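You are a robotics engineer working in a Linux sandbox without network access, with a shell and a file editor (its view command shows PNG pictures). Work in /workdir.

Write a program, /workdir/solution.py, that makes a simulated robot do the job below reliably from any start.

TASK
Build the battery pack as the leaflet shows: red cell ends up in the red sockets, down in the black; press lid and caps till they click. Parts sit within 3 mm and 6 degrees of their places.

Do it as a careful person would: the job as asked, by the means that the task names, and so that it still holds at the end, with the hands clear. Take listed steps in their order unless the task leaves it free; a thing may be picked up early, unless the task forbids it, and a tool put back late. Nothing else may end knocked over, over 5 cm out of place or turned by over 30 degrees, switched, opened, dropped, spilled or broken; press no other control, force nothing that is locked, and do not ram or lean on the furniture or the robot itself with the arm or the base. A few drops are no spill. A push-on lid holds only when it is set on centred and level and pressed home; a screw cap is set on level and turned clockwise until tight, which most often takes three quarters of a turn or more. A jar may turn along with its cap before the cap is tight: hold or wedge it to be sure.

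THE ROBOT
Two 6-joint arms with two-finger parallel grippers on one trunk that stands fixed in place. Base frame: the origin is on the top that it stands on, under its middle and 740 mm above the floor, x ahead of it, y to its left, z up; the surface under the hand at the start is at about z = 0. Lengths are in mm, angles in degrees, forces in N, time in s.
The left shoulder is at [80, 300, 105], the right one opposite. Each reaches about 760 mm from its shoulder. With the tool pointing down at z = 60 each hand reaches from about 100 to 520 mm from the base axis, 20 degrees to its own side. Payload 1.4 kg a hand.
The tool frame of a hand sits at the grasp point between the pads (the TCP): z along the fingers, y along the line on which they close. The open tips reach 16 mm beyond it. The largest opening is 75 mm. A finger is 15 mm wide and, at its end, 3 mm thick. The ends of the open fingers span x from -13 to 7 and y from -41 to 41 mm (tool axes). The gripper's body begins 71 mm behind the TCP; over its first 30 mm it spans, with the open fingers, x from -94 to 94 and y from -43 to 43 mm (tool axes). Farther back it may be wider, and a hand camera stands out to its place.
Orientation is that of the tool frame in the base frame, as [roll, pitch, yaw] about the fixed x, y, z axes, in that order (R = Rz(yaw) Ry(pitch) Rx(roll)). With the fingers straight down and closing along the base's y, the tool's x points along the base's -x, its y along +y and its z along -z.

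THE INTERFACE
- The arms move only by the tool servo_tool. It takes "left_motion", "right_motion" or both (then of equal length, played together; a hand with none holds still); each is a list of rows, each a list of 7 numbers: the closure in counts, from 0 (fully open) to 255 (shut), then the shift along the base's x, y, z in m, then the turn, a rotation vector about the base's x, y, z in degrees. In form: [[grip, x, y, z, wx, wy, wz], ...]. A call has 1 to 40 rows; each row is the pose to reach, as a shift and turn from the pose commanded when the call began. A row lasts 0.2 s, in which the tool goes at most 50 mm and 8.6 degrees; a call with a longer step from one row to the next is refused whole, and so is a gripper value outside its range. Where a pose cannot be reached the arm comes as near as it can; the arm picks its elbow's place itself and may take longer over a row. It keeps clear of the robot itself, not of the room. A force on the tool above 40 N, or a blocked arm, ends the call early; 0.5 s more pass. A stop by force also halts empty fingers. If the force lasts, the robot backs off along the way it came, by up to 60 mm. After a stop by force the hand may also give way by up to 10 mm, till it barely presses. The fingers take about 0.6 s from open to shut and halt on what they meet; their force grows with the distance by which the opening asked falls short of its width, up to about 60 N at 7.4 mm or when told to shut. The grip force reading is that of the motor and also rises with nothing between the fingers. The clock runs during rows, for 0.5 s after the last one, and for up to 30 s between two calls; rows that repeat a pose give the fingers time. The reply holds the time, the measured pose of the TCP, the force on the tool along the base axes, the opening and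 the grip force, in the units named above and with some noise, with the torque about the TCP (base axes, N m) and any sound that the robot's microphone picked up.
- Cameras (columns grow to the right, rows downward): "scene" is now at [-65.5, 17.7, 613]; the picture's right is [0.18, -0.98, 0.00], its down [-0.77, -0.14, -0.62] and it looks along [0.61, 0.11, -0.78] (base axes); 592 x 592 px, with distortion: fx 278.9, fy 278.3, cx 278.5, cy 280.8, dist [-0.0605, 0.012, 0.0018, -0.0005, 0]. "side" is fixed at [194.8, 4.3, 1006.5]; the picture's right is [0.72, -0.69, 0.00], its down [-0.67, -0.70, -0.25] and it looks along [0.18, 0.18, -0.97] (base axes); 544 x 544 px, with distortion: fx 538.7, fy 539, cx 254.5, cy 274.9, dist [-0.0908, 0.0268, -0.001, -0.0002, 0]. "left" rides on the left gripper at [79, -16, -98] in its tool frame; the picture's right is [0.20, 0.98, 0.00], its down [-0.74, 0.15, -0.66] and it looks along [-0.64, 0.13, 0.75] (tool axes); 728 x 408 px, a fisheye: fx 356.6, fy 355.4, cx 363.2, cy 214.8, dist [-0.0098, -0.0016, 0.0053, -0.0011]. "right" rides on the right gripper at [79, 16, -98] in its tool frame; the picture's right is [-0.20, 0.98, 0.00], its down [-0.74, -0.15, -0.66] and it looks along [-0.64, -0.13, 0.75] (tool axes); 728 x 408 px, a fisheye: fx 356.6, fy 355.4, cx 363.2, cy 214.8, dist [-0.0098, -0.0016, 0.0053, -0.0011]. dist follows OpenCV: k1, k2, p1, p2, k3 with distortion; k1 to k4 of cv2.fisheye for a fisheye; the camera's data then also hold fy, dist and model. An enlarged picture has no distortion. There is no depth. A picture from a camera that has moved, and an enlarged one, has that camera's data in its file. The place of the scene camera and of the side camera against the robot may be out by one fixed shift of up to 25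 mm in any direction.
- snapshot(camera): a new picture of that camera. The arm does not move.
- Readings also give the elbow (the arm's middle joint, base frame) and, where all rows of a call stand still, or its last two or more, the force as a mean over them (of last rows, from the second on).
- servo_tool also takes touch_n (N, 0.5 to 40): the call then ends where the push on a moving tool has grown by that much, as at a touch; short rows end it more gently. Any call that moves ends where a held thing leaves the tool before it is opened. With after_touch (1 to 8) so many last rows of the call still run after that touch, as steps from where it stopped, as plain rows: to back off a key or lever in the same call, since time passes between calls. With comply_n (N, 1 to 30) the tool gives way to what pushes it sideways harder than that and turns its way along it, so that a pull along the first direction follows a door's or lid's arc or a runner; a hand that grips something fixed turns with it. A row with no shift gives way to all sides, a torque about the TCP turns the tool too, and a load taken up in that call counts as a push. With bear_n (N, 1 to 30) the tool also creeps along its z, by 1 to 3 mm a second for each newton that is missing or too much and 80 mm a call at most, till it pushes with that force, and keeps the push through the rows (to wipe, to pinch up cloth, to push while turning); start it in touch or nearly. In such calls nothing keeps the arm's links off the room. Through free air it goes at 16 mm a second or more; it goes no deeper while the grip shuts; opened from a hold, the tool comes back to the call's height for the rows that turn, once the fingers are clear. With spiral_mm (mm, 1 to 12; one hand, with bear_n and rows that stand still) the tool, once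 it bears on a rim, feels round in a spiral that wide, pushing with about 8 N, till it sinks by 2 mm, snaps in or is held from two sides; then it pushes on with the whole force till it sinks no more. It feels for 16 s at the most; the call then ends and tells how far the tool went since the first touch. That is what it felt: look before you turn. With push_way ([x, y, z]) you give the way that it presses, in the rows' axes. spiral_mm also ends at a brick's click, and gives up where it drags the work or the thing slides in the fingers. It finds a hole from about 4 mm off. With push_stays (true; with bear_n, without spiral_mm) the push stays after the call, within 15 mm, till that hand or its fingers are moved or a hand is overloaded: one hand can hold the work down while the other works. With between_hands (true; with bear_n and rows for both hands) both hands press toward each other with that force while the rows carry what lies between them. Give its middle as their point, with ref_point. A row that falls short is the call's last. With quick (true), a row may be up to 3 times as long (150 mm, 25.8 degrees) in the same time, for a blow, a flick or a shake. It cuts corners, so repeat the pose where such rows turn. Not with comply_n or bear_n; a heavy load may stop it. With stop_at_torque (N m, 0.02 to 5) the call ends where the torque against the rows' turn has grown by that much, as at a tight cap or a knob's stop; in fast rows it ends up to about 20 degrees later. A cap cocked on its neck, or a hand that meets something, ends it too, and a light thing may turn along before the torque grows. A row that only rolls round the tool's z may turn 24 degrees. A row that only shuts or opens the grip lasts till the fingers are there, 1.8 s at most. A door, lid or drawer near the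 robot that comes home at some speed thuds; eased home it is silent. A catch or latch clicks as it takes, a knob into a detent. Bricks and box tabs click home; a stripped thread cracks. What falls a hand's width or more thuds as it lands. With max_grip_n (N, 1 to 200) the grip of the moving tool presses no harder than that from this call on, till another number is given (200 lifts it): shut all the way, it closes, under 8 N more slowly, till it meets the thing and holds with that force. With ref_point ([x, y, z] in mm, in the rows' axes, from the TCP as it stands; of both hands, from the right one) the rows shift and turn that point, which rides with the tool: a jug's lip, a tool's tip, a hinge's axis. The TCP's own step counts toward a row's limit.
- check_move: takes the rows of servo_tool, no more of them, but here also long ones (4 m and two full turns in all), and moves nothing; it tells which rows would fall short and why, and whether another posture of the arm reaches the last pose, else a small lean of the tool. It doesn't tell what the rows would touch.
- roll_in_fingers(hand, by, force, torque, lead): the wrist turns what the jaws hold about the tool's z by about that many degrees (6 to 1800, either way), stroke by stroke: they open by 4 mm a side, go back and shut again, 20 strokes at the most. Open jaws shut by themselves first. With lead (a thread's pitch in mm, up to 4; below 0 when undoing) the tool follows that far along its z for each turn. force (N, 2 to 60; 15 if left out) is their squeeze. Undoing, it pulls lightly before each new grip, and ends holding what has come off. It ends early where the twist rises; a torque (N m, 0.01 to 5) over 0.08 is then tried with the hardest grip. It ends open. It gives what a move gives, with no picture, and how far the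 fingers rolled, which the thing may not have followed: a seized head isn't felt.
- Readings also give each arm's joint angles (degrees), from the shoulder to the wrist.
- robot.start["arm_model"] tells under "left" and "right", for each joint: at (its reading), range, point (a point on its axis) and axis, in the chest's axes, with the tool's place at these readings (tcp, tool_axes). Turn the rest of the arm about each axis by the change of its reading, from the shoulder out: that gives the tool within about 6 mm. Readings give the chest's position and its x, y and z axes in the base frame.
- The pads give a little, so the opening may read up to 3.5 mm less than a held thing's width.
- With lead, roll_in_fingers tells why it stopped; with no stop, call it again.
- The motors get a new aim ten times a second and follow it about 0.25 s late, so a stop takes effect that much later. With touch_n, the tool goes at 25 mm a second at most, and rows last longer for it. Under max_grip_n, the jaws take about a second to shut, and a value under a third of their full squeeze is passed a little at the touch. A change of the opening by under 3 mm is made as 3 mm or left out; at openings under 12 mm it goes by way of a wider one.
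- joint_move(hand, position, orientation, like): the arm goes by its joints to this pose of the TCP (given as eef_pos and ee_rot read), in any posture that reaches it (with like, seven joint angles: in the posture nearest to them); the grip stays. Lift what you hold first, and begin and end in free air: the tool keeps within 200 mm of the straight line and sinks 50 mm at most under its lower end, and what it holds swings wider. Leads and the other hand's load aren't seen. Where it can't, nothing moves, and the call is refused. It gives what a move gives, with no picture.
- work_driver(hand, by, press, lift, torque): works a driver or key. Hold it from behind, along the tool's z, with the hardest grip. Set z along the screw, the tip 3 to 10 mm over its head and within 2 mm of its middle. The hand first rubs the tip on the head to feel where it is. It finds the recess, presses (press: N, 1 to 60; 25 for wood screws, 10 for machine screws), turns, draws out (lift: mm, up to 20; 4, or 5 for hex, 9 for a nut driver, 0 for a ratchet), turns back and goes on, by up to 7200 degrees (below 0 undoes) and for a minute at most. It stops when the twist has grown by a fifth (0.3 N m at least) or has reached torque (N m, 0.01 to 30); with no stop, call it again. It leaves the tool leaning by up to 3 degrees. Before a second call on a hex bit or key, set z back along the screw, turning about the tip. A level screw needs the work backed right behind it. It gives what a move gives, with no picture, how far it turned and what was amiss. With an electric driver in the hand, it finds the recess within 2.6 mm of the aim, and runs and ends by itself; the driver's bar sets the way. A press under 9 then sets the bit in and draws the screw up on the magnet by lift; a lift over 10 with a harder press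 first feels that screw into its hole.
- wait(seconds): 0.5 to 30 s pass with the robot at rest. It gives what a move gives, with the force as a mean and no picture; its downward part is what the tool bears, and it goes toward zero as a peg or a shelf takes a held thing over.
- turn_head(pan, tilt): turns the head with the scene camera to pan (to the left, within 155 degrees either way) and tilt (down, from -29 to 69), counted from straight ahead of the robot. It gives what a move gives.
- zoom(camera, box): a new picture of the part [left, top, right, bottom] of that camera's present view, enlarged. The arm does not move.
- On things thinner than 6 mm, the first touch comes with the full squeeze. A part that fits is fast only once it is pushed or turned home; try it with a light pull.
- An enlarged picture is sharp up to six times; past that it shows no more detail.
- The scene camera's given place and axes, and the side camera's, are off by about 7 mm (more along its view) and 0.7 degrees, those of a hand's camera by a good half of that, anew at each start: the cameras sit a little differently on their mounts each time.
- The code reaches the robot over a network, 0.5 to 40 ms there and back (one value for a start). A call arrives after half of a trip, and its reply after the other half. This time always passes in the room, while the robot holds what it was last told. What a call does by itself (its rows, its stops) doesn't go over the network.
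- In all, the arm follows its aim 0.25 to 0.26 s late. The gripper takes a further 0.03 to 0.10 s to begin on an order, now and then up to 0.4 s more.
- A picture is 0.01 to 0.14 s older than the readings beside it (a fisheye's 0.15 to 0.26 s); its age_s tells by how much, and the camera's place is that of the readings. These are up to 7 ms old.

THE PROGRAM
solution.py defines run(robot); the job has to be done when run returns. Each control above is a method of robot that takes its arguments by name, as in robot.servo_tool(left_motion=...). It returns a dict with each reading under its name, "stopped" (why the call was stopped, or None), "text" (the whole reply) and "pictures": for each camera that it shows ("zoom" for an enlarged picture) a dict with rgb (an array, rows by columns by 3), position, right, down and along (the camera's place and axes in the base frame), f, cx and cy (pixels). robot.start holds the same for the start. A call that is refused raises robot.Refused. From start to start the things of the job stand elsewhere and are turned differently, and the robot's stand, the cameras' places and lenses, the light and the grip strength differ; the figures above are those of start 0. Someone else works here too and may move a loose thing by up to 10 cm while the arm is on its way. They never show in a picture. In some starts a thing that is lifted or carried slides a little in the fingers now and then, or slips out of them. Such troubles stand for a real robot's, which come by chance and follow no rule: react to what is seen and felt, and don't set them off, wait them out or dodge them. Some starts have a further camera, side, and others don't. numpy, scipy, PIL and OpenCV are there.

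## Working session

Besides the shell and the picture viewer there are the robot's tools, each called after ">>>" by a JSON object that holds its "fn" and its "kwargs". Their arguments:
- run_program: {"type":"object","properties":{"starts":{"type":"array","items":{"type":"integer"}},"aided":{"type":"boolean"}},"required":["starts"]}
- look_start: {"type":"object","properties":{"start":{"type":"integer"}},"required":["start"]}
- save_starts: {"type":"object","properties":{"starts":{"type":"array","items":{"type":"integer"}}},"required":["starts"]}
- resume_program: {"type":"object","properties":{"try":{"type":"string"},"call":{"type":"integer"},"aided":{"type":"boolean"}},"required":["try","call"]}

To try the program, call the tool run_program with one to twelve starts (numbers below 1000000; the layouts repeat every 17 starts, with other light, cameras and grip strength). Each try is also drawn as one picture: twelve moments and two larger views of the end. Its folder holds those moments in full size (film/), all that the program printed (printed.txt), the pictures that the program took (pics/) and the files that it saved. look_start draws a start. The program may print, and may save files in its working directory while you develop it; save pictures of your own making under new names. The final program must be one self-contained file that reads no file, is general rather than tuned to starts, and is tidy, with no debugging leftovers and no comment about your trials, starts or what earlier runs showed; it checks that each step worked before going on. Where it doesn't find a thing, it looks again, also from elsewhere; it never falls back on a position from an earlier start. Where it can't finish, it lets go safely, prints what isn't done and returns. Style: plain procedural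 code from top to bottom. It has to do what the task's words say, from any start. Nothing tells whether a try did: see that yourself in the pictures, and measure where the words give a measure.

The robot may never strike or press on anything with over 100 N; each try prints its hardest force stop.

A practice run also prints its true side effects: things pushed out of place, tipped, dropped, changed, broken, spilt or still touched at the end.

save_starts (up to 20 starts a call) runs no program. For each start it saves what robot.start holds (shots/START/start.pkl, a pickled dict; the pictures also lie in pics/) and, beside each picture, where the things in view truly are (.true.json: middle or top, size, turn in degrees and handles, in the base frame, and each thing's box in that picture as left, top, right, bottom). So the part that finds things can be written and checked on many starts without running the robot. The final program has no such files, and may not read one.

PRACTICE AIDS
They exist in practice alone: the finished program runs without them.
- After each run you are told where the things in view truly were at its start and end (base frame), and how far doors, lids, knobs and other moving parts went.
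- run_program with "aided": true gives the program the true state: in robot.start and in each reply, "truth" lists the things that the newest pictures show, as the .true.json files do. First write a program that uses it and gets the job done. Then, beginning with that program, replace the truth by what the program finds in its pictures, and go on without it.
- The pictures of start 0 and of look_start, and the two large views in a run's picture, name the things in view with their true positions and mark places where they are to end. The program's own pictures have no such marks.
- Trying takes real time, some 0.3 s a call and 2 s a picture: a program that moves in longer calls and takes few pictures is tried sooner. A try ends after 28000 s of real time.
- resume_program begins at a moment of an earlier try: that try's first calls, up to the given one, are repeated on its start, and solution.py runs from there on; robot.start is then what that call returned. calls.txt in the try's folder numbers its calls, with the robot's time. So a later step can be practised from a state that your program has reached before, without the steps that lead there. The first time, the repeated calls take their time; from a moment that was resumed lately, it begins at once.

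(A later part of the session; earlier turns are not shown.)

```bash
cd /workdir/dev; export OMP_NUM_THREADS=1; nohup python t47.py 2030 2031 2051 > /tmp/t47b.txt 2>&1 & sleep 578; cat /tmp/t47b.txt | cut -c1-100; tail -n +79 /tmp/t47a.txt | grep -E "FAIL|NOPRESS" | cut -c1-300; wc -l /tmp/t47a.txt
```

```text
2030 7 1x6 152 FAIL bridge at (17, 0) [424, 462] [(730, '', ''), (650, '', '')] FAIL bridge at (51, 
2031 8 10x6 135 (slide bridge [ -80. -139.]) FAIL bridge at (17, 0) [411, 440] [(708, '', '')] (slid
2051 11 8x9 173 (slide bridge [-139.  -80.]) (slide bridge [-155.   41.]) FAIL bridge at (-51, 0) [5
111 /tmp/t47a.txt
```

```bash
cd /workdir/dev; wc -l p*.py; ls fails; cat build.py; cat res.sh; cat ed.py
```

```text
   119 p0_base.py
    72 p1_kin.py
   172 p2_shapes.py
   229 p3_fit.py
   176 p4_belief.py
    68 p5_look.py
   280 p6_find.py
   192 p7_room.py
   395 p8_plan.py
   163 p9_move.py
   342 pA_watch.py
   420 pB_job.py
  2628 total
2005_0.pkl
2005_1.pkl
2030_0.pkl
2030_1.pkl
2030_2.pkl
2030_3.pkl
2031_0.pkl
2039_0.pkl
2040_0.pkl
2051_0.pkl
2057_0.pkl
2064_0.pkl
# builds /workdir/solution.py from the parts
import glob,re,ast,sys
HEAD='''"""Builds the battery pack: cells, bridges, board, lid and caps, in the leaflet's order.

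The parts are found by fitting their shapes to the pictures. A Kalman filter keeps their poses together with the errors
of the arms and cameras. Each move is planned from what is then believed, lined up by eye, finished by touch and checked.
"""
'''
src=HEAD+'\n'+'\n\n\n'.join(open(f).read().strip('\n') for f in sorted(glob.glob('/workdir/dev/p[0-9A-Z]_*.py')))+'\n'
src=''.join(l for l in src.splitlines(True) if not re.match(r'\s*trace\(',l))
src=re.sub(r'\n{4,}','\n\n\n',src)
assert 'trace' not in src.replace('np.trace','')
tree=ast.parse(src)
loads={n.id for n in ast.walk(tree) if isinstance(n,ast.Name) and isinstance(n.ctx,ast.Load)}
for n in tree.body:
    names=[n.name] if isinstance(n,ast.FunctionDef) else [x.id for t in getattr(n,'targets',[]) for x in ast.walk(t) if isinstance(x,ast.Name)]
    for x in names:
        if x not in loads and x!='run': print('unused',x)
    if isinstance(n,ast.FunctionDef):
        st={x.id for x in ast.walk(n) if isinstance(x,ast.Name) and isinstance(x.ctx,ast.Store)}|{a.arg for a in n.args.args}
        ld={x.id for x in ast.walk(n) if isinstance(x,ast.Name) and isinstance(x.ctx,ast.Load)}
        if st-ld-{'_'}: print('unused in',n.name,st-ld-{'_'})
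out=sys.argv[1] if len(sys.argv)>1 else '/workdir/solution.py'
open(out,'w').write(src); L=src.split('\n'); print(len(L),'lines; over 130:',sum(len(l)>130 for l in L))
#!/bin/bash
# [X=exp.py] res.sh [run call] : write the dev solution.py
R=",None"; if [ -n "$1" ]; then R=",('$1',$2)"; fi
if [ -n "$X" ]; then R="$R,'$X'"; fi
cat > /workdir/solution.py <<E
import sys; sys.path.insert(0,'/workdir/dev')
import dl
def run(robot): dl.dev_run(robot$R)
E
def sub(f,a,b,n=1):
    f='/workdir/dev/'+f; s=open(f).read(); assert s.count(a)==n,(f,a,s.count(a)); open(f,'w').write(s.replace(a,b))
def func(f,name,new):
    """replace a top-level function"""
    import re
    f='/workdir/dev/'+f; s=open(f).read(); m=re.search(r'^def '+name+r'\(.*?(?=^\S|\Z)',s[0:],re.S|re.M)
    i=m.start(); j=s.index('\n',i)
    while j<len(s) and (s[j+1:j+2] in (' ','\n')): j=s.find('\n',j+1) if s.find('\n',j+1)>=0 else len(s)
    body=new.strip('\n')
    open(f,'w').write(s[:i]+(body+'\n\n\n' if body else '')+s[j+1:] if j+1<len(s) else s[:i]+body+'\n')
```

```bash
cd /workdir/dev; cat pB_job.py
```

```text
# ---------------------------------------------------------------- taking up, setting down, pressing and shoving

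RISES = ((60, 0), (40, 30), (0, 60), (0, 40), (30, 0), (0, 20))
FEELING = ((0, 0), (0, 0), (1.3, 0), (-1.3, 0), (0, 1.3), (0, -1.3), (1.6, 1.6), (-1.6, -1.6), (1.6, -1.6), (-1.6, 1.6))
CLICKING, PRESSES = ("lid",) + CAPS, (12, 20, 28, 36, 45, 55, 66, 78)


def spoken(thing):
    return thing["kind"].replace("_", " ")


def known(*things):
    return all(named(thing["name"]) is thing for thing in things)


def lift_of(thing):
    """How far a thing has to rise to be free of where it stands."""
    low = apply(place_of(thing), SHAPES[thing["kind"]]["points"])[:, 2].min()
    return 12.0 if low < 2.5 else 30.0 if thing["kind"] == "cell" else 24.0


def workable(hand, T, opening, lift, thing):
    """Whether a planned tool pose still does, now that the places are known better."""
    solids = obstacles(hand, (thing["name"],))
    return np.isfinite(ease(hand, T[None], lift, 0.8) + tightness(hand, T[None], opening, lift, solids, -0.2))[0]


def withdraw(hand):
    """Takes the empty hand back from where it worked."""
    near = tool_of(hand) @ shift(0, 0, -30)
    return glide(hand, near, over(hand, near, jaws_of(hand), ((40, 30),) + RISES), step=20.0)


def approach(hand, thing, tool, opening, lift, short=0.0):
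    """Takes the hand, looking again and again, to a tool pose at a thing, or so far short above it.
    Gives that pose as it then stands, or None if the hand did not get there."""
    name, grasp = thing["name"], inv(place_of(thing)) @ tool

    def aim(back):
        return shift(0, 0, short) @ place_of(thing) @ grasp @ shift(0, 0, -back)

    if abs(jaws_of(hand) - opening) > 1.5:
        set_jaws(hand, opening)
    high, sighted = over(hand, aim(30), opening, RISES), bool(thing["seat"] or thing["failures"])
    if not travel(hand, postures(hand, high)[0]):
        trace("not travelled", name)
        return None
    for back in (None, 30, 16):
        arrived = back is None or (glide(hand, aim(back), step=20.0) and np.linalg.norm(force_on(hand)) < 16)
        sighted |= bool(arrived and look(hand, name)[name])
        if not sighted and known(thing):
            sighted = thing["sure"] = bool(look_from_head(place_of(thing)[:3, 3], 60, name)[name])
        distance, degrees = gap(aim(0), tool) if known(thing) else (np.inf, 0)
        if not (arrived and thing["sure"] and distance < 40 and degrees < 25
                and workable(hand, place_of(thing) @ grasp, opening, lift, thing)):
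            trace("not seen or not workable", name, arrived, sighted, distance, degrees, state=True)
            if back:
                glide(hand, high)
            return None
    trace("before touching", name, state=True)
    if settle(hand, aim(16), 0.8) and glide(hand, aim(0), step=5.0, touch_n=20.0):
        return place_of(thing) @ grasp
    withdraw(hand)
    return None


def take_up(move):
    """Grips a thing and lifts it. Tells whether it is in the hand."""
    hand, thing, grasp, lift = move["hand"], move["thing"], move["grasp"], move["start"]["lift"]
    opening = move["width"] + PICK_PLAY
    thing["T"] = inv(frame_of(thing["on"])) @ move["at"]
    if approach(hand, thing, move["at"] @ grasp, opening, lift) is None:
        return False
    set_jaws(hand, 0)
    if not -4.5 < jaws_of(hand) - move["width"] < 2:
        trace("bad width", jaws_of(hand), move["width"])
        drop = dismiss if jaws_of(hand) < 1 else forget
        set_jaws(hand, opening)
        withdraw(hand)
        drop(thing)
        look(hand)
        return False
    note_grip(hand, thing, move["width"], grasp)
    return glide(hand, shift(0, 0, lift) @ tool_of(hand), step=10.0) and still_held(hand)


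def note_grip(hand, thing, width, grasp):
    """The pads centre and square what they grip, and may shift it a little along themselves."""
    hand_over(thing, hand)
    thing.update(seat=None, width=width)
    NOW["fitting"] = None
    H = np.eye(len(BELIEF["cov"]))[BELIEF["rows"][thing["name"]]]
    loosen(thing, variances(0.3, 4, 0.3, 5, 0.7, 5))
    axis = thing["T"][:3, :3] @ grasp[:3, 1]
    middle = apply(thing["T"], apply(grasp, [0, 0, PAD_END]))
    H = inv(lever(shift(*middle))) @ lever(shift(*thing["T"][:3, 3])) @ H
    info = np.diag([0, 1 / 0.2 ** 2, 0, 1 / 0.5 ** 2, 0, 1 / 0.5 ** 2])
    correct(H, info, info @ np.r_[0, -middle[1], 0, np.degrees(np.cross(axis, EY))])


def let_go(thing):
    """Lowers a held thing by feel alone, where it is if there is room or else onto a free spot, and opens the jaws."""
    hand, opening = thing["on"], min(thing["width"] + 2 * PICK_PLAY, 75)
    points = apply(place_of(thing), SKINS[thing["kind"]]["points"])
    down = shift(0, 0, -points[:, 2].min())
    low = down @ tool_of(hand)
    free = min(distances(apply(down, points)[None], 0.0, obstacles(hand))[0], bench_room(points).min() - 20) > 3
    move = None if free and workable(hand, low, opening, 8, thing) else plan_aside(thing)
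    if move:
        aside = move["to"] @ move["grasp"]
        arrived = travel(hand, postures(hand, over(hand, aside, jaws_of(hand), ((0, 70), (0, 40), (0, 20))))[0])
        low = aside if arrived else shift(0, 0, -tool_of(hand)[2, 3]) @ tool_of(hand)
    glide(hand, low, step=5.0, touch_n=18.0)
    forget(thing)
    set_jaws(hand, opening)
    withdraw(hand)


def still_held(hand):
    """Whether the jaws are still as wide as what they took. What has slipped and caught again is put down."""
    thing = held_by(hand)
    if thing and jaws_of(hand) < thing["width"] - 6:
        print("The %s slipped in the %s hand." % (spoken(thing), hand))
        drive(hand, [], still=6)
        if jaws_of(hand) > 0.5:
            let_go(thing)
        else:
            forget(thing)
    return held_by(hand) is not None


def lower(hand, aim, sink):
    """Lowers the held thing from just over its place. Tells whether it got all the way in."""
    up = max(sink - 6.0, -2.0)
    while True:
        arrived = glide(hand, shift(0, 0, up) @ aim, step=4.0, touch_n=22.0)
        left = tool_of(hand)[2, 3] - aim[2, 3]
        trace("lower", round(up, 1), "left", round(left, 1), force_on(hand))
        if not arrived or up < -5 or (up < 0 and left < 1.5) or left - up > (4 if force_on(hand)[2] > 10 else 6):
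            return left < (2.5 if sink else 6.0)
        up = -1.5 if left < sink - 4 and up > 0 else up - 4


def line_up(hand, thing, base, height, aim, thorough):
    """From a height over its place, looks at the held thing and at what it goes on. Tells whether both are there."""
    things = [t for t in (thing, base) if t]
    names = [t["name"] for t in things]
    if height is not None and not (settle(hand, aim(height)) and still_held(hand)):
        return False
    loosen(thing, SLIPPED / 250)
    verdicts = look(hand, *names)
    if height is not None and base and known(base) and (thorough or not all(verdicts[name] for name in names)):
        look_from_head(place_of(thing)[:3, 3], 40 + SHAPES[thing["kind"]]["radius"], *names)
    if verdicts[names[0]] is False:
        loosen(thing, SLIPPED)
    return known(*things) and verdicts[names[0]] is not False


def set_down(move):
    """Puts the held thing in its place, lets go and draws back. Tells whether it sits there."""
    hand, goal, thing = move["hand"], move["goal"], move["thing"]
    base, sink = named(goal.get("base")), goal["sink"]
    NOW["fitting"] = thing["name"] if goal.get("seat") and thing["kind"] in CLICKING else None
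    local, opening = inv(frame_of(goal.get("base"))) @ move["to"], thing["width"] + goal["play"]

    def aim(up=0.0):
        return shift(0, 0, up) @ frame_of(goal.get("base")) @ local @ inv(thing["T"])

    def ready(height):
        thorough = thing["kind"] not in ("cell", "bridge") or height == sink + 3
        return line_up(hand, thing, base, height, aim, thorough) and workable(hand, aim(), opening, goal["lift"], thing)

    high = over(hand, aim(goal["lift"]), jaws_of(hand), ((0, 40), (0, 25), (25, 10), (0, 12)))
    if not (travel(hand, postures(hand, high)[0]) and still_held(hand) and ready(None)):
        trace("not ready high", thing["name"], state=True)
        return False
    placed, felt = False, 0
    for x, y in (FEELING if base else FEELING[:2]) if ready(goal["lift"]) else ():
        if not ready(sink + 3) or not settle(hand, shift(x, y, 0) @ aim(sink + 3)):
            break
        trace("before lowering", thing["name"], np.sqrt(np.diag(doubt(thing["name"], goal.get("base"), place_of(thing)))), state=True)
        placed, felt = (lower(hand, shift(x, y, 0) @ aim(), sink) and still_held(hand)) or thing["clicked"], felt + 1
        if placed or not glide(hand, aim(sink + 3), step=6.0):
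            break
        loosen(thing, SLIPPED / 10)
    if not placed:
        trace("not placed", thing["name"], state=True)
        glide(hand, shift(0, 0, goal["lift"]) @ tool_of(hand), high, step=10.0)
        thing.update(failures=thing["failures"] + 2 * (felt > 2), sense=0.0)
        return False
    hand_over(thing, goal.get("base"))
    enlist(thing["name"], variances([0.7] * 3, [1.5] * 3))
    local = local @ inv(move["to"]) @ move["rest"]
    thing.update(T=local, seat=goal["seat"] if thing["clicked"] else None)
    drive(hand, [blend(ARMS[hand]["read"], ARMS[hand]["aim"], 0.25)], still=0)
    set_jaws(hand, opening)
    withdraw(hand)
    return sits(hand, thing, base, local, goal.get("seat"))


def sits(hand, thing, base, local, seat):
    """Checks by eye that a thing that was let go is where it was put, and only then counts its seat as filled."""
    names, middle = [t["name"] for t in (thing, base) if t], place_of(thing)[:3, 3]
    for attempt in range(3 if seat else 1):
        if attempt == 0:
            verdict = look(hand, *names)[thing["name"]]
        else:
            verdict = look_from_head(middle, 90, *names)[thing["name"]] if attempt == 1 else inspect(thing)
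        if not known(thing):
            return False
        off = misfit(thing, frame_of(thing["on"]) @ local)
        trace("after release", thing["name"], verdict, round(off, 2), state=True)
        if verdict and off < 0.8:
            break
    if verdict is False and not thing["clicked"]:
        forget(thing)
    elif seat and (off < 1 or thing["clicked"]):
        thing.update(seat=seat, sure=True, T=local if thing["kind"] in CAPS else thing["T"])
    elif seat:
        hand_over(thing, None)
    return thing["seat"] == seat and known(thing)


def press(thing):
    """Presses a seated thing with the shut fingertips, ever harder, till it clicks. Tells whether it did."""
    hand, tool = plan_press(thing) or (None, None)
    tool = hand and approach(hand, thing, tool, 0.0, 8, 4.0)
    if tool is None:
        return thing["clicked"]
    NOW["fitting"] = thing["name"]
    glide(hand, tool, step=2.0)
    for force in PRESSES[:5 + 2 * thing["failures"]]:
        stopped = drive(hand, [bearing(hand, tool, force)], step=4.0)["stopped"]
        trace("pressing", force, force_on(hand), tool_of(hand)[:3, 3] - tool[:3, 3], int(thing["clicked"]), state=True)
        if stopped or thing["clicked"]:
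            break
    glide(hand, tool, shift(0, 0, 8) @ tool, step=8.0)
    withdraw(hand)
    look(hand, thing["name"], "holder")
    return thing["clicked"]


def shove(move):
    """Slides a thing over the bench, and looks for it anew. Tells whether the hand made the whole stroke."""
    hand, thing, opening, slide = move["hand"], move["thing"], move["opening"], move["slide"]
    tool = approach(hand, thing, move["tool"], opening, 8, 0.0 if opening else 5.0)
    if tool is None:
        return False
    SHOVED_FROM.append(place_of(thing)[:2, 3])
    way = [shift(*share * slide) @ tool for share in np.linspace(0, 1, int(np.linalg.norm(slide) / 12) + 1)]
    if opening:
        set_jaws(hand, 0)
        done = glide(hand, *[shift(0, 0, 2 * (thing["kind"] in ROUND)) @ T for T in way], way[-1], step=10.0)
        set_jaws(hand, opening)
    else:
        sag = 14 if thing["kind"] in ROUND else 5
        for T in way:
            done = not drive(hand, [bearing(hand, T, 9.0)], step=6.0, still=0)["stopped"] and tool_of(hand)[2, 3] > T[2, 3] - sag
            trace("dragging", tool_of(hand)[:3, 3] - T[:3, 3], thing["name"], state=True)
            if not done:
                break
        glide(hand, shift(0, 0, max(T[2, 3] - tool_of(hand)[2, 3], 0) + 8) @ tool_of(hand), step=8.0)
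    withdraw(hand)
    for moved in [t for t in riders_of(thing) if not t["seat"]] + [thing]:
        forget(moved)
    look(hand)
    trace("after shove", thing["name"], state=True)
    return done


# ---------------------------------------------------------------- the job

def unclicked():
    return [thing for thing in THINGS + ASIDE if thing["seat"] and thing["kind"] in CLICKING and not thing["clicked"]]


def in_hand():
    return next((thing for thing in THINGS if thing["on"] in HANDS), None)


def start_at(thing):
    return station(thing["kind"], place_of(thing), lift_of(thing), PICK_PLAY, 2.0 * thing["failures"], thing=thing)


def plan_aside(thing):
    """The move that sets a thing down on a free spot of the bench."""
    for fine in (False, True):
        spots = [stop for stop in stopovers(thing, fine) if "base" not in stop]
        move = spots and plan(thing["kind"], [start_at(thing)], spots, fine=fine)
        if move:
            return move
    return None


def best_move(things, seats):
    """The best move toward setting one of these things, all of one kind, in one of the places, the far ones first."""
    holder, held, kind = place_of(named("holder")), in_hand(), things[0]["kind"]
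    starts = [start_at(thing) for thing in things]
    foot = FOOT[held["on"] if held else min(HANDS, key=lambda hand: np.linalg.norm(FOOT[hand] - holder[:3, 3]))]
    away = np.array([np.linalg.norm((holder @ seat["T"])[:3, 3] - foot) for seat in seats])
    goals = [station(kind, holder @ seat["T"], seat["sink"] + 8, DROP_PLAY, cost,
                     seat=seat["name"], sink=seat["sink"], base="holder")
             for seat, cost in zip(seats, np.minimum((away.max() - away) / 15, 3))]
    move = plan(kind, starts, goals) or plan(kind, starts, goals, fine=True)
    for fine in (False, True):
        if move is None or move["cost"] > (25 if fine else 14):
            move = cheapest([move] + [plan(kind, [start], goals, stopovers(start["thing"], fine), fine) for start in starts])
    if held:
        return move or plan_aside(held)
    stuck = [move["thing"]] * (move["thing"]["failures"] > 2) if move else [thing for thing in things if not plan_aside(thing)]
    racked = named("rack") and any(thing is t for thing in stuck for t in riders_of(named("rack")))
    stuck = [thing for thing in stuck if lift_of(thing) < 20]
    return (cheapest(map(plan_shove, stuck)) or (racked and plan_drag(named("rack"))) or move
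            or cheapest(plan_rake(thing) for thing in stuck if kind in ROUND))


def wanted_for(seats):
    return [t for t in THINGS if not t["seat"] and t["on"] not in HANDS and any(seat["kind"] == t["kind"] for seat in seats)]


def next_move(seats):
    held, kinds = in_hand(), [seat["kind"] for seat in seats]
    if held and (held["failures"] > 2 or held["kind"] not in kinds):
        return plan_aside(held)
    loose = [held] if held else wanted_for(seats)
    for kind in dict.fromkeys(t["kind"] for t in sorted(loose, key=lambda t: (t["failures"] > 4, kinds.index(t["kind"])))):
        move = best_move([t for t in loose if t["kind"] == kind], [seat for seat in seats if seat["kind"] == kind])
        if move:
            return move
    return None


def carry_out(move):
    thing = move["thing"]
    trace("MOVE", move["hand"], thing["name"], thing["on"], place_of(thing)[:3, 3], *(("slide", move["slide"], "tilt", round(angle(-EZ, move["tool"][:3, 2]))) if "slide" in move else ("->", move["goal"].get("seat") or move["goal"].get("base"), move["to"][:3, 3], "tilt", round(angle(-EZ, (move["at"] @ move["grasp"])[:3, 2])), round(angle(-EZ, (move["to"] @ move["grasp"])[:3, 2])), "grasp", move["grasp"][:3, 3])))
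    worked = shove(move) if "slide" in move else set_down(move) if thing["on"] in HANDS else take_up(move)
    if not worked and in_hand():
        drive(move["hand"], [], still=4)
        still_held(move["hand"])
    thing["failures"] = 0 if worked else thing["failures"] + 1
    NOW["setbacks"] += not worked


def search():
    """Looks all round for what is lacking. If that isn't found, the next search will be less wary."""
    scan_round()
    peek_round()
    NOW["wary"] = all_found()


def steps_done():
    filled = [thing["seat"] for thing in THINGS + ASIDE if thing["clicked"] or thing["kind"] not in CLICKING]
    return [step for step in SEATS if all(seat["name"] in filled for seat in step)]


def work():
    """Goes on step by step till all is done and checked, or till nothing has come of many tries."""
    tries, missed, done, checked = 0, sum(map(lacking, KIT)), 0, len(steps_done())
    while tries < 24:
        trace("state", keep=True)
        doubtful, free = [thing for thing in THINGS if not thing["sure"]], not in_hand()
        if not named("holder") or (free and not doubtful and sum(map(lacking, KIT)) > missed):
            search()
            missed, tries = sum(map(lacking, KIT)), tries + 2
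        elif free and doubtful:
            make_sure(doubtful[0])
        elif free and len(steps_done()) > checked:
            check_step(steps_done()[-1])
            checked = len(steps_done())
        elif unclicked():
            thing = unclicked()[0]
            trace("MOVE press", thing["name"])
            thing["failures"] = 0 if press(thing) else thing["failures"] + 1
            if thing["failures"] > 2 and known(thing):
                thing.update(seat=None, failures=0)
        elif open_seats():
            move = next_move(open_seats())
            if move:
                carry_out(move)
            else:
                for thing in [] if in_hand() else wanted_for(open_seats()):
                    dismiss(thing)
                search()
                tries += 4
        else:
            break
        missed, checked = min(missed, sum(map(lacking, KIT))), min(checked, len(steps_done()))
        filled = sum(bool(thing["seat"]) + thing["clicked"] for thing in THINGS + ASIDE)
        tries, NOW["setbacks"] = (0, 0) if filled > done else (tries + 1, NOW["setbacks"])
        done = max(done, filled)


def finish():
    """Lets go of what is still held, takes the hands away and tells how things stand."""
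    if in_hand():
        let_go(in_hand())
    for hand in HANDS:
        park(hand)
    filled = [thing["seat"] for thing in THINGS + ASIDE]
    undone = [seat["name"] for step in SEATS for seat in step if seat["name"] not in filled]
    undone += ["click of the " + spoken(thing) for thing in unclicked()]
    print("Not done: " + "; ".join(undone) + "." if undone else "The pack is built.")


def run(robot):
    ROBOT.update(robot=robot, head=robot.start["head pan, tilt"])
    begin(robot.start)
    fold_arms()
    find_in(picture("scene"), ["leaflet"], 0.25)
    spread_arms()
    try:
        scan_round()
        get_bearings()
        peek_round()
        work()
    except robot.Refused as refusal:
        print("The robot refused a call:", refusal)
    finish()
```

```bash
cd /workdir/dev; cat p8_plan.py
```

```text
# ---------------------------------------------------------------- choosing grasps, and places to change the grasp
# A hold is: the closing axis, the width, places for the middle of the pads' ends, and a cost.

HOLDS = dict(
    cell=[(EY, 18, [(0, 0, z), (0, 0, -z)], cost) for z, cost in ((23, 0), (11, 0.2), (27, 1.2))] + [(EY, 18, [(0, 0, 0)], 0.4)],
    red_cap=[(EY, 18, [(0, 0, 3)], 0), (EY, 18, [(0, 0, -1)], 0.3)],
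    bridge=[(EX, 14, [(0, 0, 20.2), (0, 0, 22.7)], 0), (EY, 30, [(0, 0, 20.2), (0, 0, 22.7)], 0.4),
            (EX, 14, [(0, y, 22.7) for y in (-9, 9)], 1), (EX, 26, [(0, y, z) for y in (-22, 0, 22) for z in (4, 10.5)], 2),
            (EY, 62, [(x, 0, z) for x in (-6, 0, 6) for z in (2, 10.5)], 2.5), (EZ, 22, [(x, 0, 11) for x in (-2, 2)], 2.5)],
    lid=[(EY, 40, [(0, 0, 8), (0, 0, 10.5)], 0), (EY, 40, [(x, 0, z) for x in (-25, 25) for z in (8, 10.5)], 1.5)],
    board=[(EY, 44, [(x, 0, z) for x in (-3.5, -1.5, 1.5, 3.5) for z in (38, 48)], 0.3), (EX, 14, [(0, 0, 47)], 0),
           (EY, 44, [(x, 0, 52) for x in (-3.5, 0, 3.5)], 1.2), (EX, 14, [(0, y, 52) for y in (-8, 0, 8)], 1.2)])
HOLDS["black_cap"] = HOLDS["red_cap"]
PAD_END = 10.0
PICK_PLAY, DROP_PLAY = 10.0, 6.0


def grasps_of(kind, step):
    """Tool poses in the thing's frame, leaning in such steps, at which only the pads meet it."""
    found, own = [], packed([(SHAPES[kind], np.eye(4))])
    for axis, width, points, cost in HOLDS[kind]:
        first = EX if axis[2] else EZ
        for y in (axis, -axis) if axis[2] else (axis,):
            for lean in np.arange(0, 360, step):
                z = apply(turn(axis, lean), -first)
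                for point in points:
                    found += [(pose(np.c_[np.cross(y, z), y, z], point - (PAD_END + back) * z), width, cost + 0.15 * abs(back))
                              for back in ((0, 2.5) if kind in ROUND else (0,))]
    T, width, cost = (np.array(v) for v in zip(*found))
    free = np.zeros(len(T), bool)
    for w in np.unique(width):
        balls = hand_balls("left", w + 2.5)
        free[width == w] = distances(carried(T[width == w], balls), balls[:, 3], own, 2.0) > 0.4
    return dict(T=T[free], width=width[free], cost=cost[free])


GRASPS = {kind: [grasps_of(kind, step) for step in ((5, 2) if kind in CAPS + ("board",) else (10, 3))] for kind in HOLDS}


def twins(kind, T):
    """The poses in which the thing looks and works the same."""
    if kind in ROUND and abs(T[2, 2]) > 0.8:
        return T @ np.array([turn(EZ, a) for a in range(0, 360, 15)])
    if kind in ROUND:
        y = unit(np.cross(EZ, T[:3, 2]))
        T = pose(np.c_[np.cross(y, T[:3, 2]), y, T[:3, 2]], T[:3, 3])
    return np.array([T, T @ turn(EZ, 180)])


def station(kind, T, lift, play, cost=0.0, **more):
    """A place where a thing may be taken up or set down, rising straight up by lift, the jaws that much wider than it."""
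    return dict(poses=twins(kind, T), lift=lift, play=play, cost=cost, **more)


def ease(hand, T, lift, least=2.0):
    """What it costs the arm to work at each tool pose, the things left aside; endless where it can't."""
    cost = np.full(len(T), np.inf)
    corners = np.array([[6.5, 0, 16, -0.8], [-6.2, 0, 16, -0.8], [-86, 0, -61, 10.4], [87, 0, -108, 18.4]])
    k = np.flatnonzero((T[:, 2, 2] < -0.3) & (T[:, 2, :3] @ corners[:, :3].T + T[:, 2, 3:] > corners[:, 3] + 0.8 * least).all(1))
    room = postures(hand, T[k])[1]
    k, room = k[room > least], room[room > least]
    for step in (shift(0, 0, lift) @ T[k], T[k] @ shift(0, 0, -30)):
        room = np.minimum(room, postures(hand, step)[1] + 1)
    tilt = np.degrees(np.arccos(-T[k, 2, 2].clip(-1, 1)))
    cost[k] = np.where(room > least, 12 / np.maximum(room, 1) + (tilt / 45) ** 2, np.inf)
    return cost


def tightness(hand, T, opening, lift, solids, least=0.7):
    """What it costs to work so near to other things, or out of the hand camera's sight; endless where they are touched."""
    balls, clear, k = hand_balls(hand, opening), np.full(len(T), 10.0), np.arange(len(T))
    for step in (T, T @ shift(0, 0, -14), shift(0, 0, lift) @ T, T @ shift(0, 0, -30)):
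        if len(k):
            near, height = clearance(hand, postures(hand, step[k])[0], balls, solids, 10.0)
            clear[k] = np.minimum(clear[k], np.where(near < height - 1e-3, near, 2.5 * height))
            k = k[clear[k] > least]
    cost = np.full(len(T), np.inf)
    if len(k):
        sight_line = np.linspace([0, 0, PAD_END], ARMS[hand]["mount"][:3, 3], 20)[3:]
        cost[k] = 4 / np.maximum(clear[k], 0.7) + 1.5 * (distances(carried(T[k], sight_line), 0.0, solids, 1.0) < 0.5)
    return cost


def station_costs(hand, place, grasps):
    """What each grasp costs a hand at each pose of a station. At a seat the camera should look down on it.
    After setbacks chance has a say, so that another way is tried."""
    T = (place["poses"][:, None] @ grasps["T"]).reshape(-1, 4, 4)
    grazing = np.clip((angle(T[:, :3, :3] @ ARMS[hand]["mount"][:3, 3], EZ) - 70) / 10, 0, 3) * ("seat" in place)
    rng = np.random.default_rng([NOW["setbacks"], HANDS.index(hand)])
    whim = min(NOW["setbacks"], 4) * (1 + grasps["T"][:, :3, 2] @ unit(rng.normal(size=3)) + 2 * rng.random()) / 4
    return (ease(hand, T, place["lift"]) + grazing).reshape(len(place["poses"]), -1) + grasps["cost"] / 2 + place["cost"] + whim


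def cheapest(moves):
    return min((move for move in moves if move and np.isfinite(move["cost"])), key=lambda move: move["cost"], default=None)


def cheapest_chain(costs, starts, goals, then):
    """Stations and grips (hand and grasp), in turn, on the cheapest way from one of the first to one of the next stations.
    What is set down at one of the others is taken up again at the one that then names."""
    first, last, between = costs[:starts], costs[starts:starts + goals], costs[starts + goals:]
    to_go, steps = last.min(0), []
    for _ in range(3 if len(between) else 0):
        onward = between[then] + to_go
        via = between + onward.min(1, keepdims=True) + 5
        steps.append((np.where(via.min(0) < to_go, via.argmin(0), -1), onward.argmin(1)))
        to_go = np.minimum(to_go, via.min(0))
    begin_at, grip = np.unravel_index(np.argmin(first + to_go), first.shape)
    total, chain = first[begin_at, grip] + to_go[grip], [(begin_at, grip)]
    for stops, next_grip in steps[::-1]:
        stop = stops[grip]
        if stop >= 0:
            chain += [(starts + goals + stop, grip), (starts + goals + then[stop], next_grip[stop])]
            grip = next_grip[stop]
    return total, chain + [(starts + last[:, grip].argmin(), grip)]


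def plan(kind, starts, goals, between=(), fine=False):
    """The first move on the cheapest way from a start to a goal: hand, grasp, both stations and the thing's poses there."""
    stations, grasps, thing = starts + goals + list(between), GRASPS[kind][fine], starts[0]["thing"]
    if thing["on"] in HANDS:
        grasps = dict(T=np.vstack([grasps["T"], [inv(thing["T"])]]), width=np.r_[grasps["width"], thing["width"]],
                      cost=np.r_[grasps["cost"], 0])
    n = len(grasps["T"])
    eases = [np.hstack([station_costs(hand, s, grasps) for hand in HANDS]) for s in stations]
    checked = np.zeros((len(stations), 2 * n), bool)
    if thing["on"] in HANDS:
        eases[0][:], checked[0] = np.where(np.arange(2 * n) == (1 + HANDS.index(thing["on"])) * n - 1, 0, np.inf), True
    costs = np.array([e.min(0) for e in eases])
    solids, then = {}, [i - s.get("back", 0) for i, s in enumerate(between)]
    for _ in range(300):
        total, chain = cheapest_chain(costs, len(starts), len(goals), then)
        if not np.isfinite(total):
            return None
        doubtful = [(i, chain[j ^ 1][0], grip) for j, (i, grip) in enumerate(chain) if not checked[i, grip]]
        if not doubtful:
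            (a, grip), (b, _) = chain[:2]
            trace("plan", kind, "rounds", _, "moves", len(chain) // 2, "cost", round(float(total), 1), [round(float(costs[c]), 1) for c in chain])
            start, goal, twin = stations[a], stations[b], eases[b][:, grip].argmin()
            return dict(hand=HANDS[grip // n], grasp=grasps["T"][grip % n], width=grasps["width"][grip % n], cost=total,
                        thing=start["thing"], start=start, at=start["poses"][eases[a][:, grip].argmin()],
                        goal=goal, to=goal["poses"][twin], rest=stations[b - goal.get("back", 0)]["poses"][twin])
        for i, partner, grip in doubtful:
            hand, s = HANDS[grip // n], stations[i]
            alike = np.flatnonzero(~checked[i] & (np.arange(2 * n) // n == grip // n) & np.isfinite(costs[i] + costs[partner])
                                   & np.tile(grasps["width"] == grasps["width"][grip % n], 2))
            batch = max(8, 60 // len(s["poses"])) * (1 + 2 * fine)
            grips = np.union1d(alike[np.argsort((costs[i] + costs[partner])[alike])[:batch]], [grip])
            twin, column = np.nonzero(np.isfinite(eases[i][:, grips]))
            column = grips[column]
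            without = tuple(t["thing"]["name"] for t in (starts if len(starts) == 1 else [s]) if "thing" in t)
            if (hand, without) not in solids:
                solids[hand, without] = obstacles(hand, without)
            eases[i][twin, column] += tightness(hand, s["poses"][twin] @ grasps["T"][column % n],
                                                grasps["width"][grip % n] + s["play"], s["lift"], solids[hand, without])
            costs[i], checked[i, grips] = eases[i].min(0), True
    return None


def free_spots(thing, count=9):
    """Bare places on the bench, well away from other things and from each other, and handy for the arms."""
    points = np.mgrid[90:600:15, -600:601:15].reshape(2, -1).T
    points = np.c_[points, np.full(len(points), 8.0)]
    size = SHAPES[thing["kind"]]["radius"]
    seen = cv2.blur(BARE.astype(np.float32), (7, 7))[bench_cells(points)]
    points = points[(seen > 0.6) & (bench_room(points) > size + 50) & within_work(points)]
    room = distances(points[:, None], 0.0, packed(standing((thing["name"],))), 200.0) - size
    reach = np.array([np.linalg.norm(points[:, :2] - FOOT[hand][:2], axis=1) for hand in HANDS])
    merit = np.minimum(room, 80) - 0.4 * np.abs(reach - 330).min(0) + 25 * (reach.max(0) < 520)
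    merit[room < 18] = -np.inf
    spots = []
    while len(spots) < count and np.isfinite(merit.max(initial=-np.inf)):
        spots.append(points[merit.argmax(), :2])
        merit[np.linalg.norm(points[:, :2] - spots[-1], axis=1) < 70] = -np.inf
    return spots


def tipped(kind, T, axis, degrees):
    """A resting thing, tipped about one of its level axes onto an edge, from where it rocks back when it is let go."""
    points, R = apply(T, SHAPES[kind]["points"]), turn(T[:3, :3] @ axis, degrees)
    foot = points[points[:, 2] < points[:, 2].min() + 0.5]
    edge = foot[apply(R, foot)[:, 2] < apply(R, foot)[:, 2].min() + 0.05].mean(0)
    return shift(*edge) @ R @ shift(*-edge) @ T


def stopovers(thing, fine=False):
    """Stations at which a thing may be set down for a new grasp; among the fine ones, also tipped."""
    kind, found = thing["kind"], []
    for x, y in free_spots(thing, 4 if fine else 9):
        for R, period in LYING[kind][:1 if kind in ("lid", "board") else 3]:
            axes = [EY] if kind in CAPS else [a for a in np.eye(3) if abs(R[2, :3] @ a) < 0.5] if kind == "bridge" else []
            tips = [(axis, degrees) for axis in axes for degrees in (-18, 18) if fine]
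            for yaw in range(0, max(period, 1), 20):
                level = station(kind, flat(x, y, yaw) @ resting(kind, R), 12, PICK_PLAY, 0.5 * (kind == "cell"), sink=0)
                found.append(level)
                found += [dict(level, poses=np.array([tipped(kind, T, *tip) for T in level["poses"]]), cost=3.0, back=i + 1)
                          for i, tip in enumerate(tips)]
    if kind == "board" and named("stand"):
        found.append(station(kind, place_of(named("stand")) @ shift(0, 0, STAND_FLOOR), 20 - STAND_FLOOR + 8, DROP_PLAY, 1.0,
                             sink=20 - STAND_FLOOR, base="stand"))
    return found


def seats():
    """The job, step by step: the kind of thing, its pose on the holder and how deep it sinks onto or into its place."""
    steps = [[("cell", shift(x, ROW_Y, 39.5) @ OVER, 18.0) for x in COLUMNS],
             [("cell", shift(x, -ROW_Y, 39.5), 18.0) for x in COLUMNS],
             [("bridge", shift(x, 0, 63.0), 9.0) for x in COLUMNS],
             [("board", shift(SLOT_X, 0, 7.0), 18.0)],
             [("lid", shift(0, 0, 86.8), 7.5)],
             [(kind, shift(TERMINAL_X, y, DECK + 11.7), 9.0) for kind, y in (("red_cap", -ROW_Y), ("black_cap", ROW_Y))]]
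    return [[dict(kind=kind, T=T, sink=sink, name="%s at (%d, %d)" % (kind.replace("_", " "), T[0, 3], T[1, 3]))
             for kind, T, sink in step] for step in steps]


SEATS = seats()


def seat_of(thing):
    return place_of(named("holder")) @ next(seat["T"] for step in SEATS for seat in step if seat["name"] == thing["seat"])


def open_seats():
    """The empty places of the first step that isn't done."""
    for step in SEATS:
        empty = [seat for seat in step if not any(thing["seat"] == seat["name"] for thing in THINGS + ASIDE)]
        if empty:
            return empty
    return []


# ---------------------------------------------------------------- choosing where to press, to look from and to shove

SHOVED_FROM = []
LEANS = np.array([turn(EZ, way) @ turn(EY, 180 - tilt) @ turn(EZ, roll) for tilt in (0, 10, 20, 30, 38, 45, 52, 60, 66)
                  for way in range(0, 360 if tilt else 1, 15) for roll in range(0, 360, 15)])


def top_of(thing):
    """The point of a thing that lies straight over its middle."""
    T, form = place_of(thing), SHAPES[thing["kind"]]
    above = apply(T, form["middle"] + [0, 0, 16 * (thing["kind"] == "board")]) + 100 * EZ
    return above - EZ * cast([(shape([s for s in form["solids"] if not s["mark"]]), T)], above, -EZ[None])[0][0]


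def pointing_at(point):
    """Tool poses at which the lowest corner of the shut fingertips is at a point."""
    T = LEANS.copy()
    corner = np.c_[np.clip(-T[:, 2, :2] / 0.15, -1, 1) * [6.3, 3.1], np.full(len(T), 16.0)]
    T[:, :3, 3] = point - np.einsum("nij,nj->ni", T[:, :3, :3], corner)
    return T


def pinching(thing, opening):
    """Tool poses at which the pads, closing level from any side, have a thing between them."""
    T, form = LEANS[np.abs(LEANS[:, 2, 1]) < 0.01].copy(), SHAPES[thing["kind"]]
    T[:, :3, 3] = apply(place_of(thing), form["middle"]) + EZ - PAD_END * T[:, :3, 2]
    balls = hand_balls("left", opening)
    return T[distances(carried(T, balls), balls[:, 3], packed([(form, place_of(thing))]), 10.0) > 4]


def handiest(hand, T, opening, solids, cost=0.0, most=50):
    """The easiest of many tool poses, with their costs; only those at which the arm touches nothing."""
    cost = cost + ease(hand, T, 8)
    k = np.argsort(cost)[:8 * most]
    k = k[np.isfinite(cost[k])]
    k = np.r_[k[:most // 2], k[most // 2::5]]
    cost = cost[k] + tightness(hand, T[k], opening, 8, solids)
    order = np.argsort(cost)[:min(most, np.isfinite(cost).sum())]
    return T[k[order]], cost[order]


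def plan_press(thing):
    """The hand and the tool pose for pressing on a thing's top."""
    T, found = pointing_at(top_of(thing)), []
    for hand in HANDS:
        detour = np.abs(postures(hand, T)[0] - posture_of(hand)).max(1) / 100
        noise = thing["failures"] * np.random.default_rng(thing["failures"]).random(len(T))
        poses, costs = handiest(hand, T, 0.0, obstacles(hand, (thing["name"],)), detour + noise + (1 + T[:, 2, 2]) * 4)
        found += [(cost, hand, tool) for tool, cost in zip(poses, costs) if backward(hand, bearing(hand, tool, 45))[1] > 0][:1]
    return min(found, key=lambda entry: entry[0])[1:] if found else None


def plan_look(thing):
    """The hand and the posture for a near and free view of a thing."""
    points = apply(place_of(thing), SKINS[thing["kind"]]["points"][:12])
    points = points[np.argsort(-points[:, 2])[:6]]
    others, found = [part for part, t in zip(whole_scene(), THINGS) if t is not thing], []
    T = shift(*points.mean(0)) @ np.vstack([LEANS @ shift(0, 0, -back) for back in (90, 150, 230)])
    for hand in HANDS:
        Q, room = postures(hand, T)
        k = np.flatnonzero((room > 4) & (T[:, 2, 3] > 100))
        sights = (T[k] @ ARMS[hand]["mount"])[:, :3, 3] - points[:, None]
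        hidden = np.mean([cast(others, p, unit(s))[0] < np.linalg.norm(s, axis=1) for p, s in zip(points, sights)], 0)
        cost = (6 * hidden + np.linalg.norm(sights[0], axis=1) / 60 + np.abs(angle(sights[0], EZ) - 40) / 25
                + np.abs(Q[k] - posture_of(hand)).max(1) / 100 + 10 / room[k])
        best = np.argsort(cost)[:300:3]
        clear, height = clearance(hand, Q[k[best]], hand_balls(hand, jaws_of(hand)), obstacles(hand)) if len(k) else (0, 0)
        found += [(cost[i], hand, Q[k[i]]) for i in best[np.flatnonzero((clear > 25) & (height > 80))[:1]]]
    return min(found, key=lambda entry: entry[0])[1:] if found else None


def riders_of(thing):
    """The things that stand in the rack or sit on the holder."""
    solids = packed([(SHAPES[thing["kind"]], place_of(thing))])
    return [t for t in THINGS if t["on"] not in HANDS and t["kind"] not in FIXTURES and thing["kind"] in FIXTURES
            and distances(at_height([place_of(t)[:2, 3]], 10)[None], 0.0, solids)[0] < 0]


def by_a_post(holder):
    """Tool poses at which the pads have the top of one of the holder's posts between them, or else the lid on that."""
    load = [holder] + riders_of(holder)
    T = place_of(holder) @ np.array([shift(x, 0, 77) @ turn(EZ, yaw) @ turn(EY, 180 + lean) @ shift(0, 0, -PAD_END)
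                                     for x in (-PEG_X, PEG_X) for yaw in (0, 180) for lean in range(-60, 61, 5)])
    balls = hand_balls("left", 43 if any(t["kind"] == "lid" for t in load) else 29)
    return T[distances(carried(T, balls), balls[:, 3], packed([(SHAPES[t["kind"]], place_of(t)) for t in load]), 2.0) > 0.4]


def free_slides(thing, lengths):
    """The slides of such lengths on which a thing meets nothing, where they end, and the room that it has there."""
    points = apply(place_of(thing), SKINS[thing["kind"]]["points"][:120])
    others = packed(standing([t["name"] for t in [thing] + riders_of(thing)]))
    slides = np.array([apply(turn(EZ, way), length * EX) for way in range(0, 360, 15) for length in lengths])
    shares = np.array([0, 0.1, 0.25, 0.4, 0.55, 0.7, 0.85, 1])
    room = np.array([distances(points + share * slides[:, None], 0.0, others) for share in shares])
    free = np.all(room >= np.minimum(room[0] - 1.5 + 8 * shares[:, None], 7), 0)
    return slides[free], top_of(thing) + slides[free], room[-1, free]


def best_stroke(thing, slides, prices):
    """The hand, the tool pose and the slide that cost least. A flat thing goes under the fingertips, others are pinched."""
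    opening, found = 56.0 if thing["kind"] == "holder" else 46.0 if thing["kind"] in ROUND else 0.0, []
    tools = by_a_post(thing) if thing["kind"] == "holder" else pinching(thing, opening) if opening else pointing_at(top_of(thing))
    for hand in HANDS:
        T, costs = handiest(hand, tools, opening, obstacles(hand, (thing["name"],)), most=30)
        solids = obstacles(hand, [t["name"] for t in [thing] + riders_of(thing)])
        for i in np.argsort(prices)[:min(25, np.isfinite(prices).sum())] if len(T) else ():
            total = costs + prices[i] + 0.5 * ease(hand, shift(*slides[i]) @ T, 8)
            for share in (0.25, 0.5, 0.75, 1):
                k = np.flatnonzero(np.isfinite(total))
                total[k] += tightness(hand, shift(*share * slides[i]) @ T[k], opening, 8, solids) / 4
            found.append(dict(cost=total.min(), hand=hand, thing=thing, tool=T[total.argmin()], slide=slides[i], opening=opening))
    return cheapest(found)


def awkwardness(points):
    """How far points are from the distance at which an arm works best."""
    return np.min([np.abs(np.linalg.norm(points[:, :2] - FOOT[hand][:2], axis=1) - 360) for hand in HANDS], 0)


def plan_shove(thing):
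    """A way to slide a thing that can't be taken up to a better place."""
    slides, ends, room = free_slides(thing, (35, 60, 90, 125, 160))
    prices = (np.maximum(awkwardness(ends), 80) - 2 * np.minimum(room, 45) + 0.1 * np.linalg.norm(slides, axis=1)) / 25
    for spot in SHOVED_FROM:
        prices += 6 * (np.linalg.norm(ends[:, :2] - spot, axis=1) < 30)
    bare = cv2.blur(BARE.astype(np.float32), (5, 5))[bench_cells(ends)] > 0.3
    return best_stroke(thing, slides, np.where(bare & (bench_room(ends) > 70), prices, np.inf))


def plan_drag(rack):
    """A way to draw the rack a little nearer, though never 4 cm from where it stood."""
    slides, ends, _ = free_slides(rack, (18, 34))
    gain = awkwardness(top_of(rack)[None]) - awkwardness(ends)
    for spot in SHOVED_FROM:
        if np.linalg.norm(spot - top_of(rack)[:2]) < 60:
            gain *= np.linalg.norm(ends[:, :2] - spot, axis=1) < 38
    return best_stroke(rack, slides, np.where(gain > 8, -gain / 4, np.inf))


def raking(thing, beyond):
    """Tool poses at which the back of a shut finger lies on top of a thing, with its tip so far beyond the middle."""
    T, form = LEANS[(np.abs(LEANS[:, 2, 0]) < 0.01) & (LEANS[:, 2, 2] > -0.55)].copy(), SHAPES[thing["kind"]]
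    balls, own = hand_balls("left", 0.0), packed([(form, place_of(thing))])
    T[:, :3, 3] = apply(place_of(thing), form["middle"]) + beyond * unit(T[:, :3, 2] * [1, 1, 0]) - 16 * T[:, :3, 2] + 50 * EZ
    for _ in range(5):
        T[:, 2, 3] -= distances(carried(T, balls), balls[:, 3], own)
    return T


def plan_rake(thing):
    """A way to roll a round thing nearer that is too far off to be pinched. It goes half as far as the finger on it."""
    found, spot = [], place_of(thing)[:3, 3]
    for hand in HANDS:
        solids = obstacles(hand, (thing["name"],))
        for beyond in (20, 28, 36, 44):
            for tool, cost in zip(*handiest(hand, raking(thing, beyond), 0.0, solids)):
                slide = (18 - 2 * beyond) * unit(tool[:3, 2] * [1, 1, 0])
                end = (shift(*slide) @ tool)[None]
                cost += tightness(hand, end, 0.0, 8, solids)[0] + np.linalg.norm((spot + slide - FOOT[hand])[:2]) / 5
                if np.isfinite(ease(hand, end, 8)[0]):
                    found.append(dict(cost=cost, hand=hand, thing=thing, tool=tool, slide=slide, opening=0.0))
    return cheapest(found)
```

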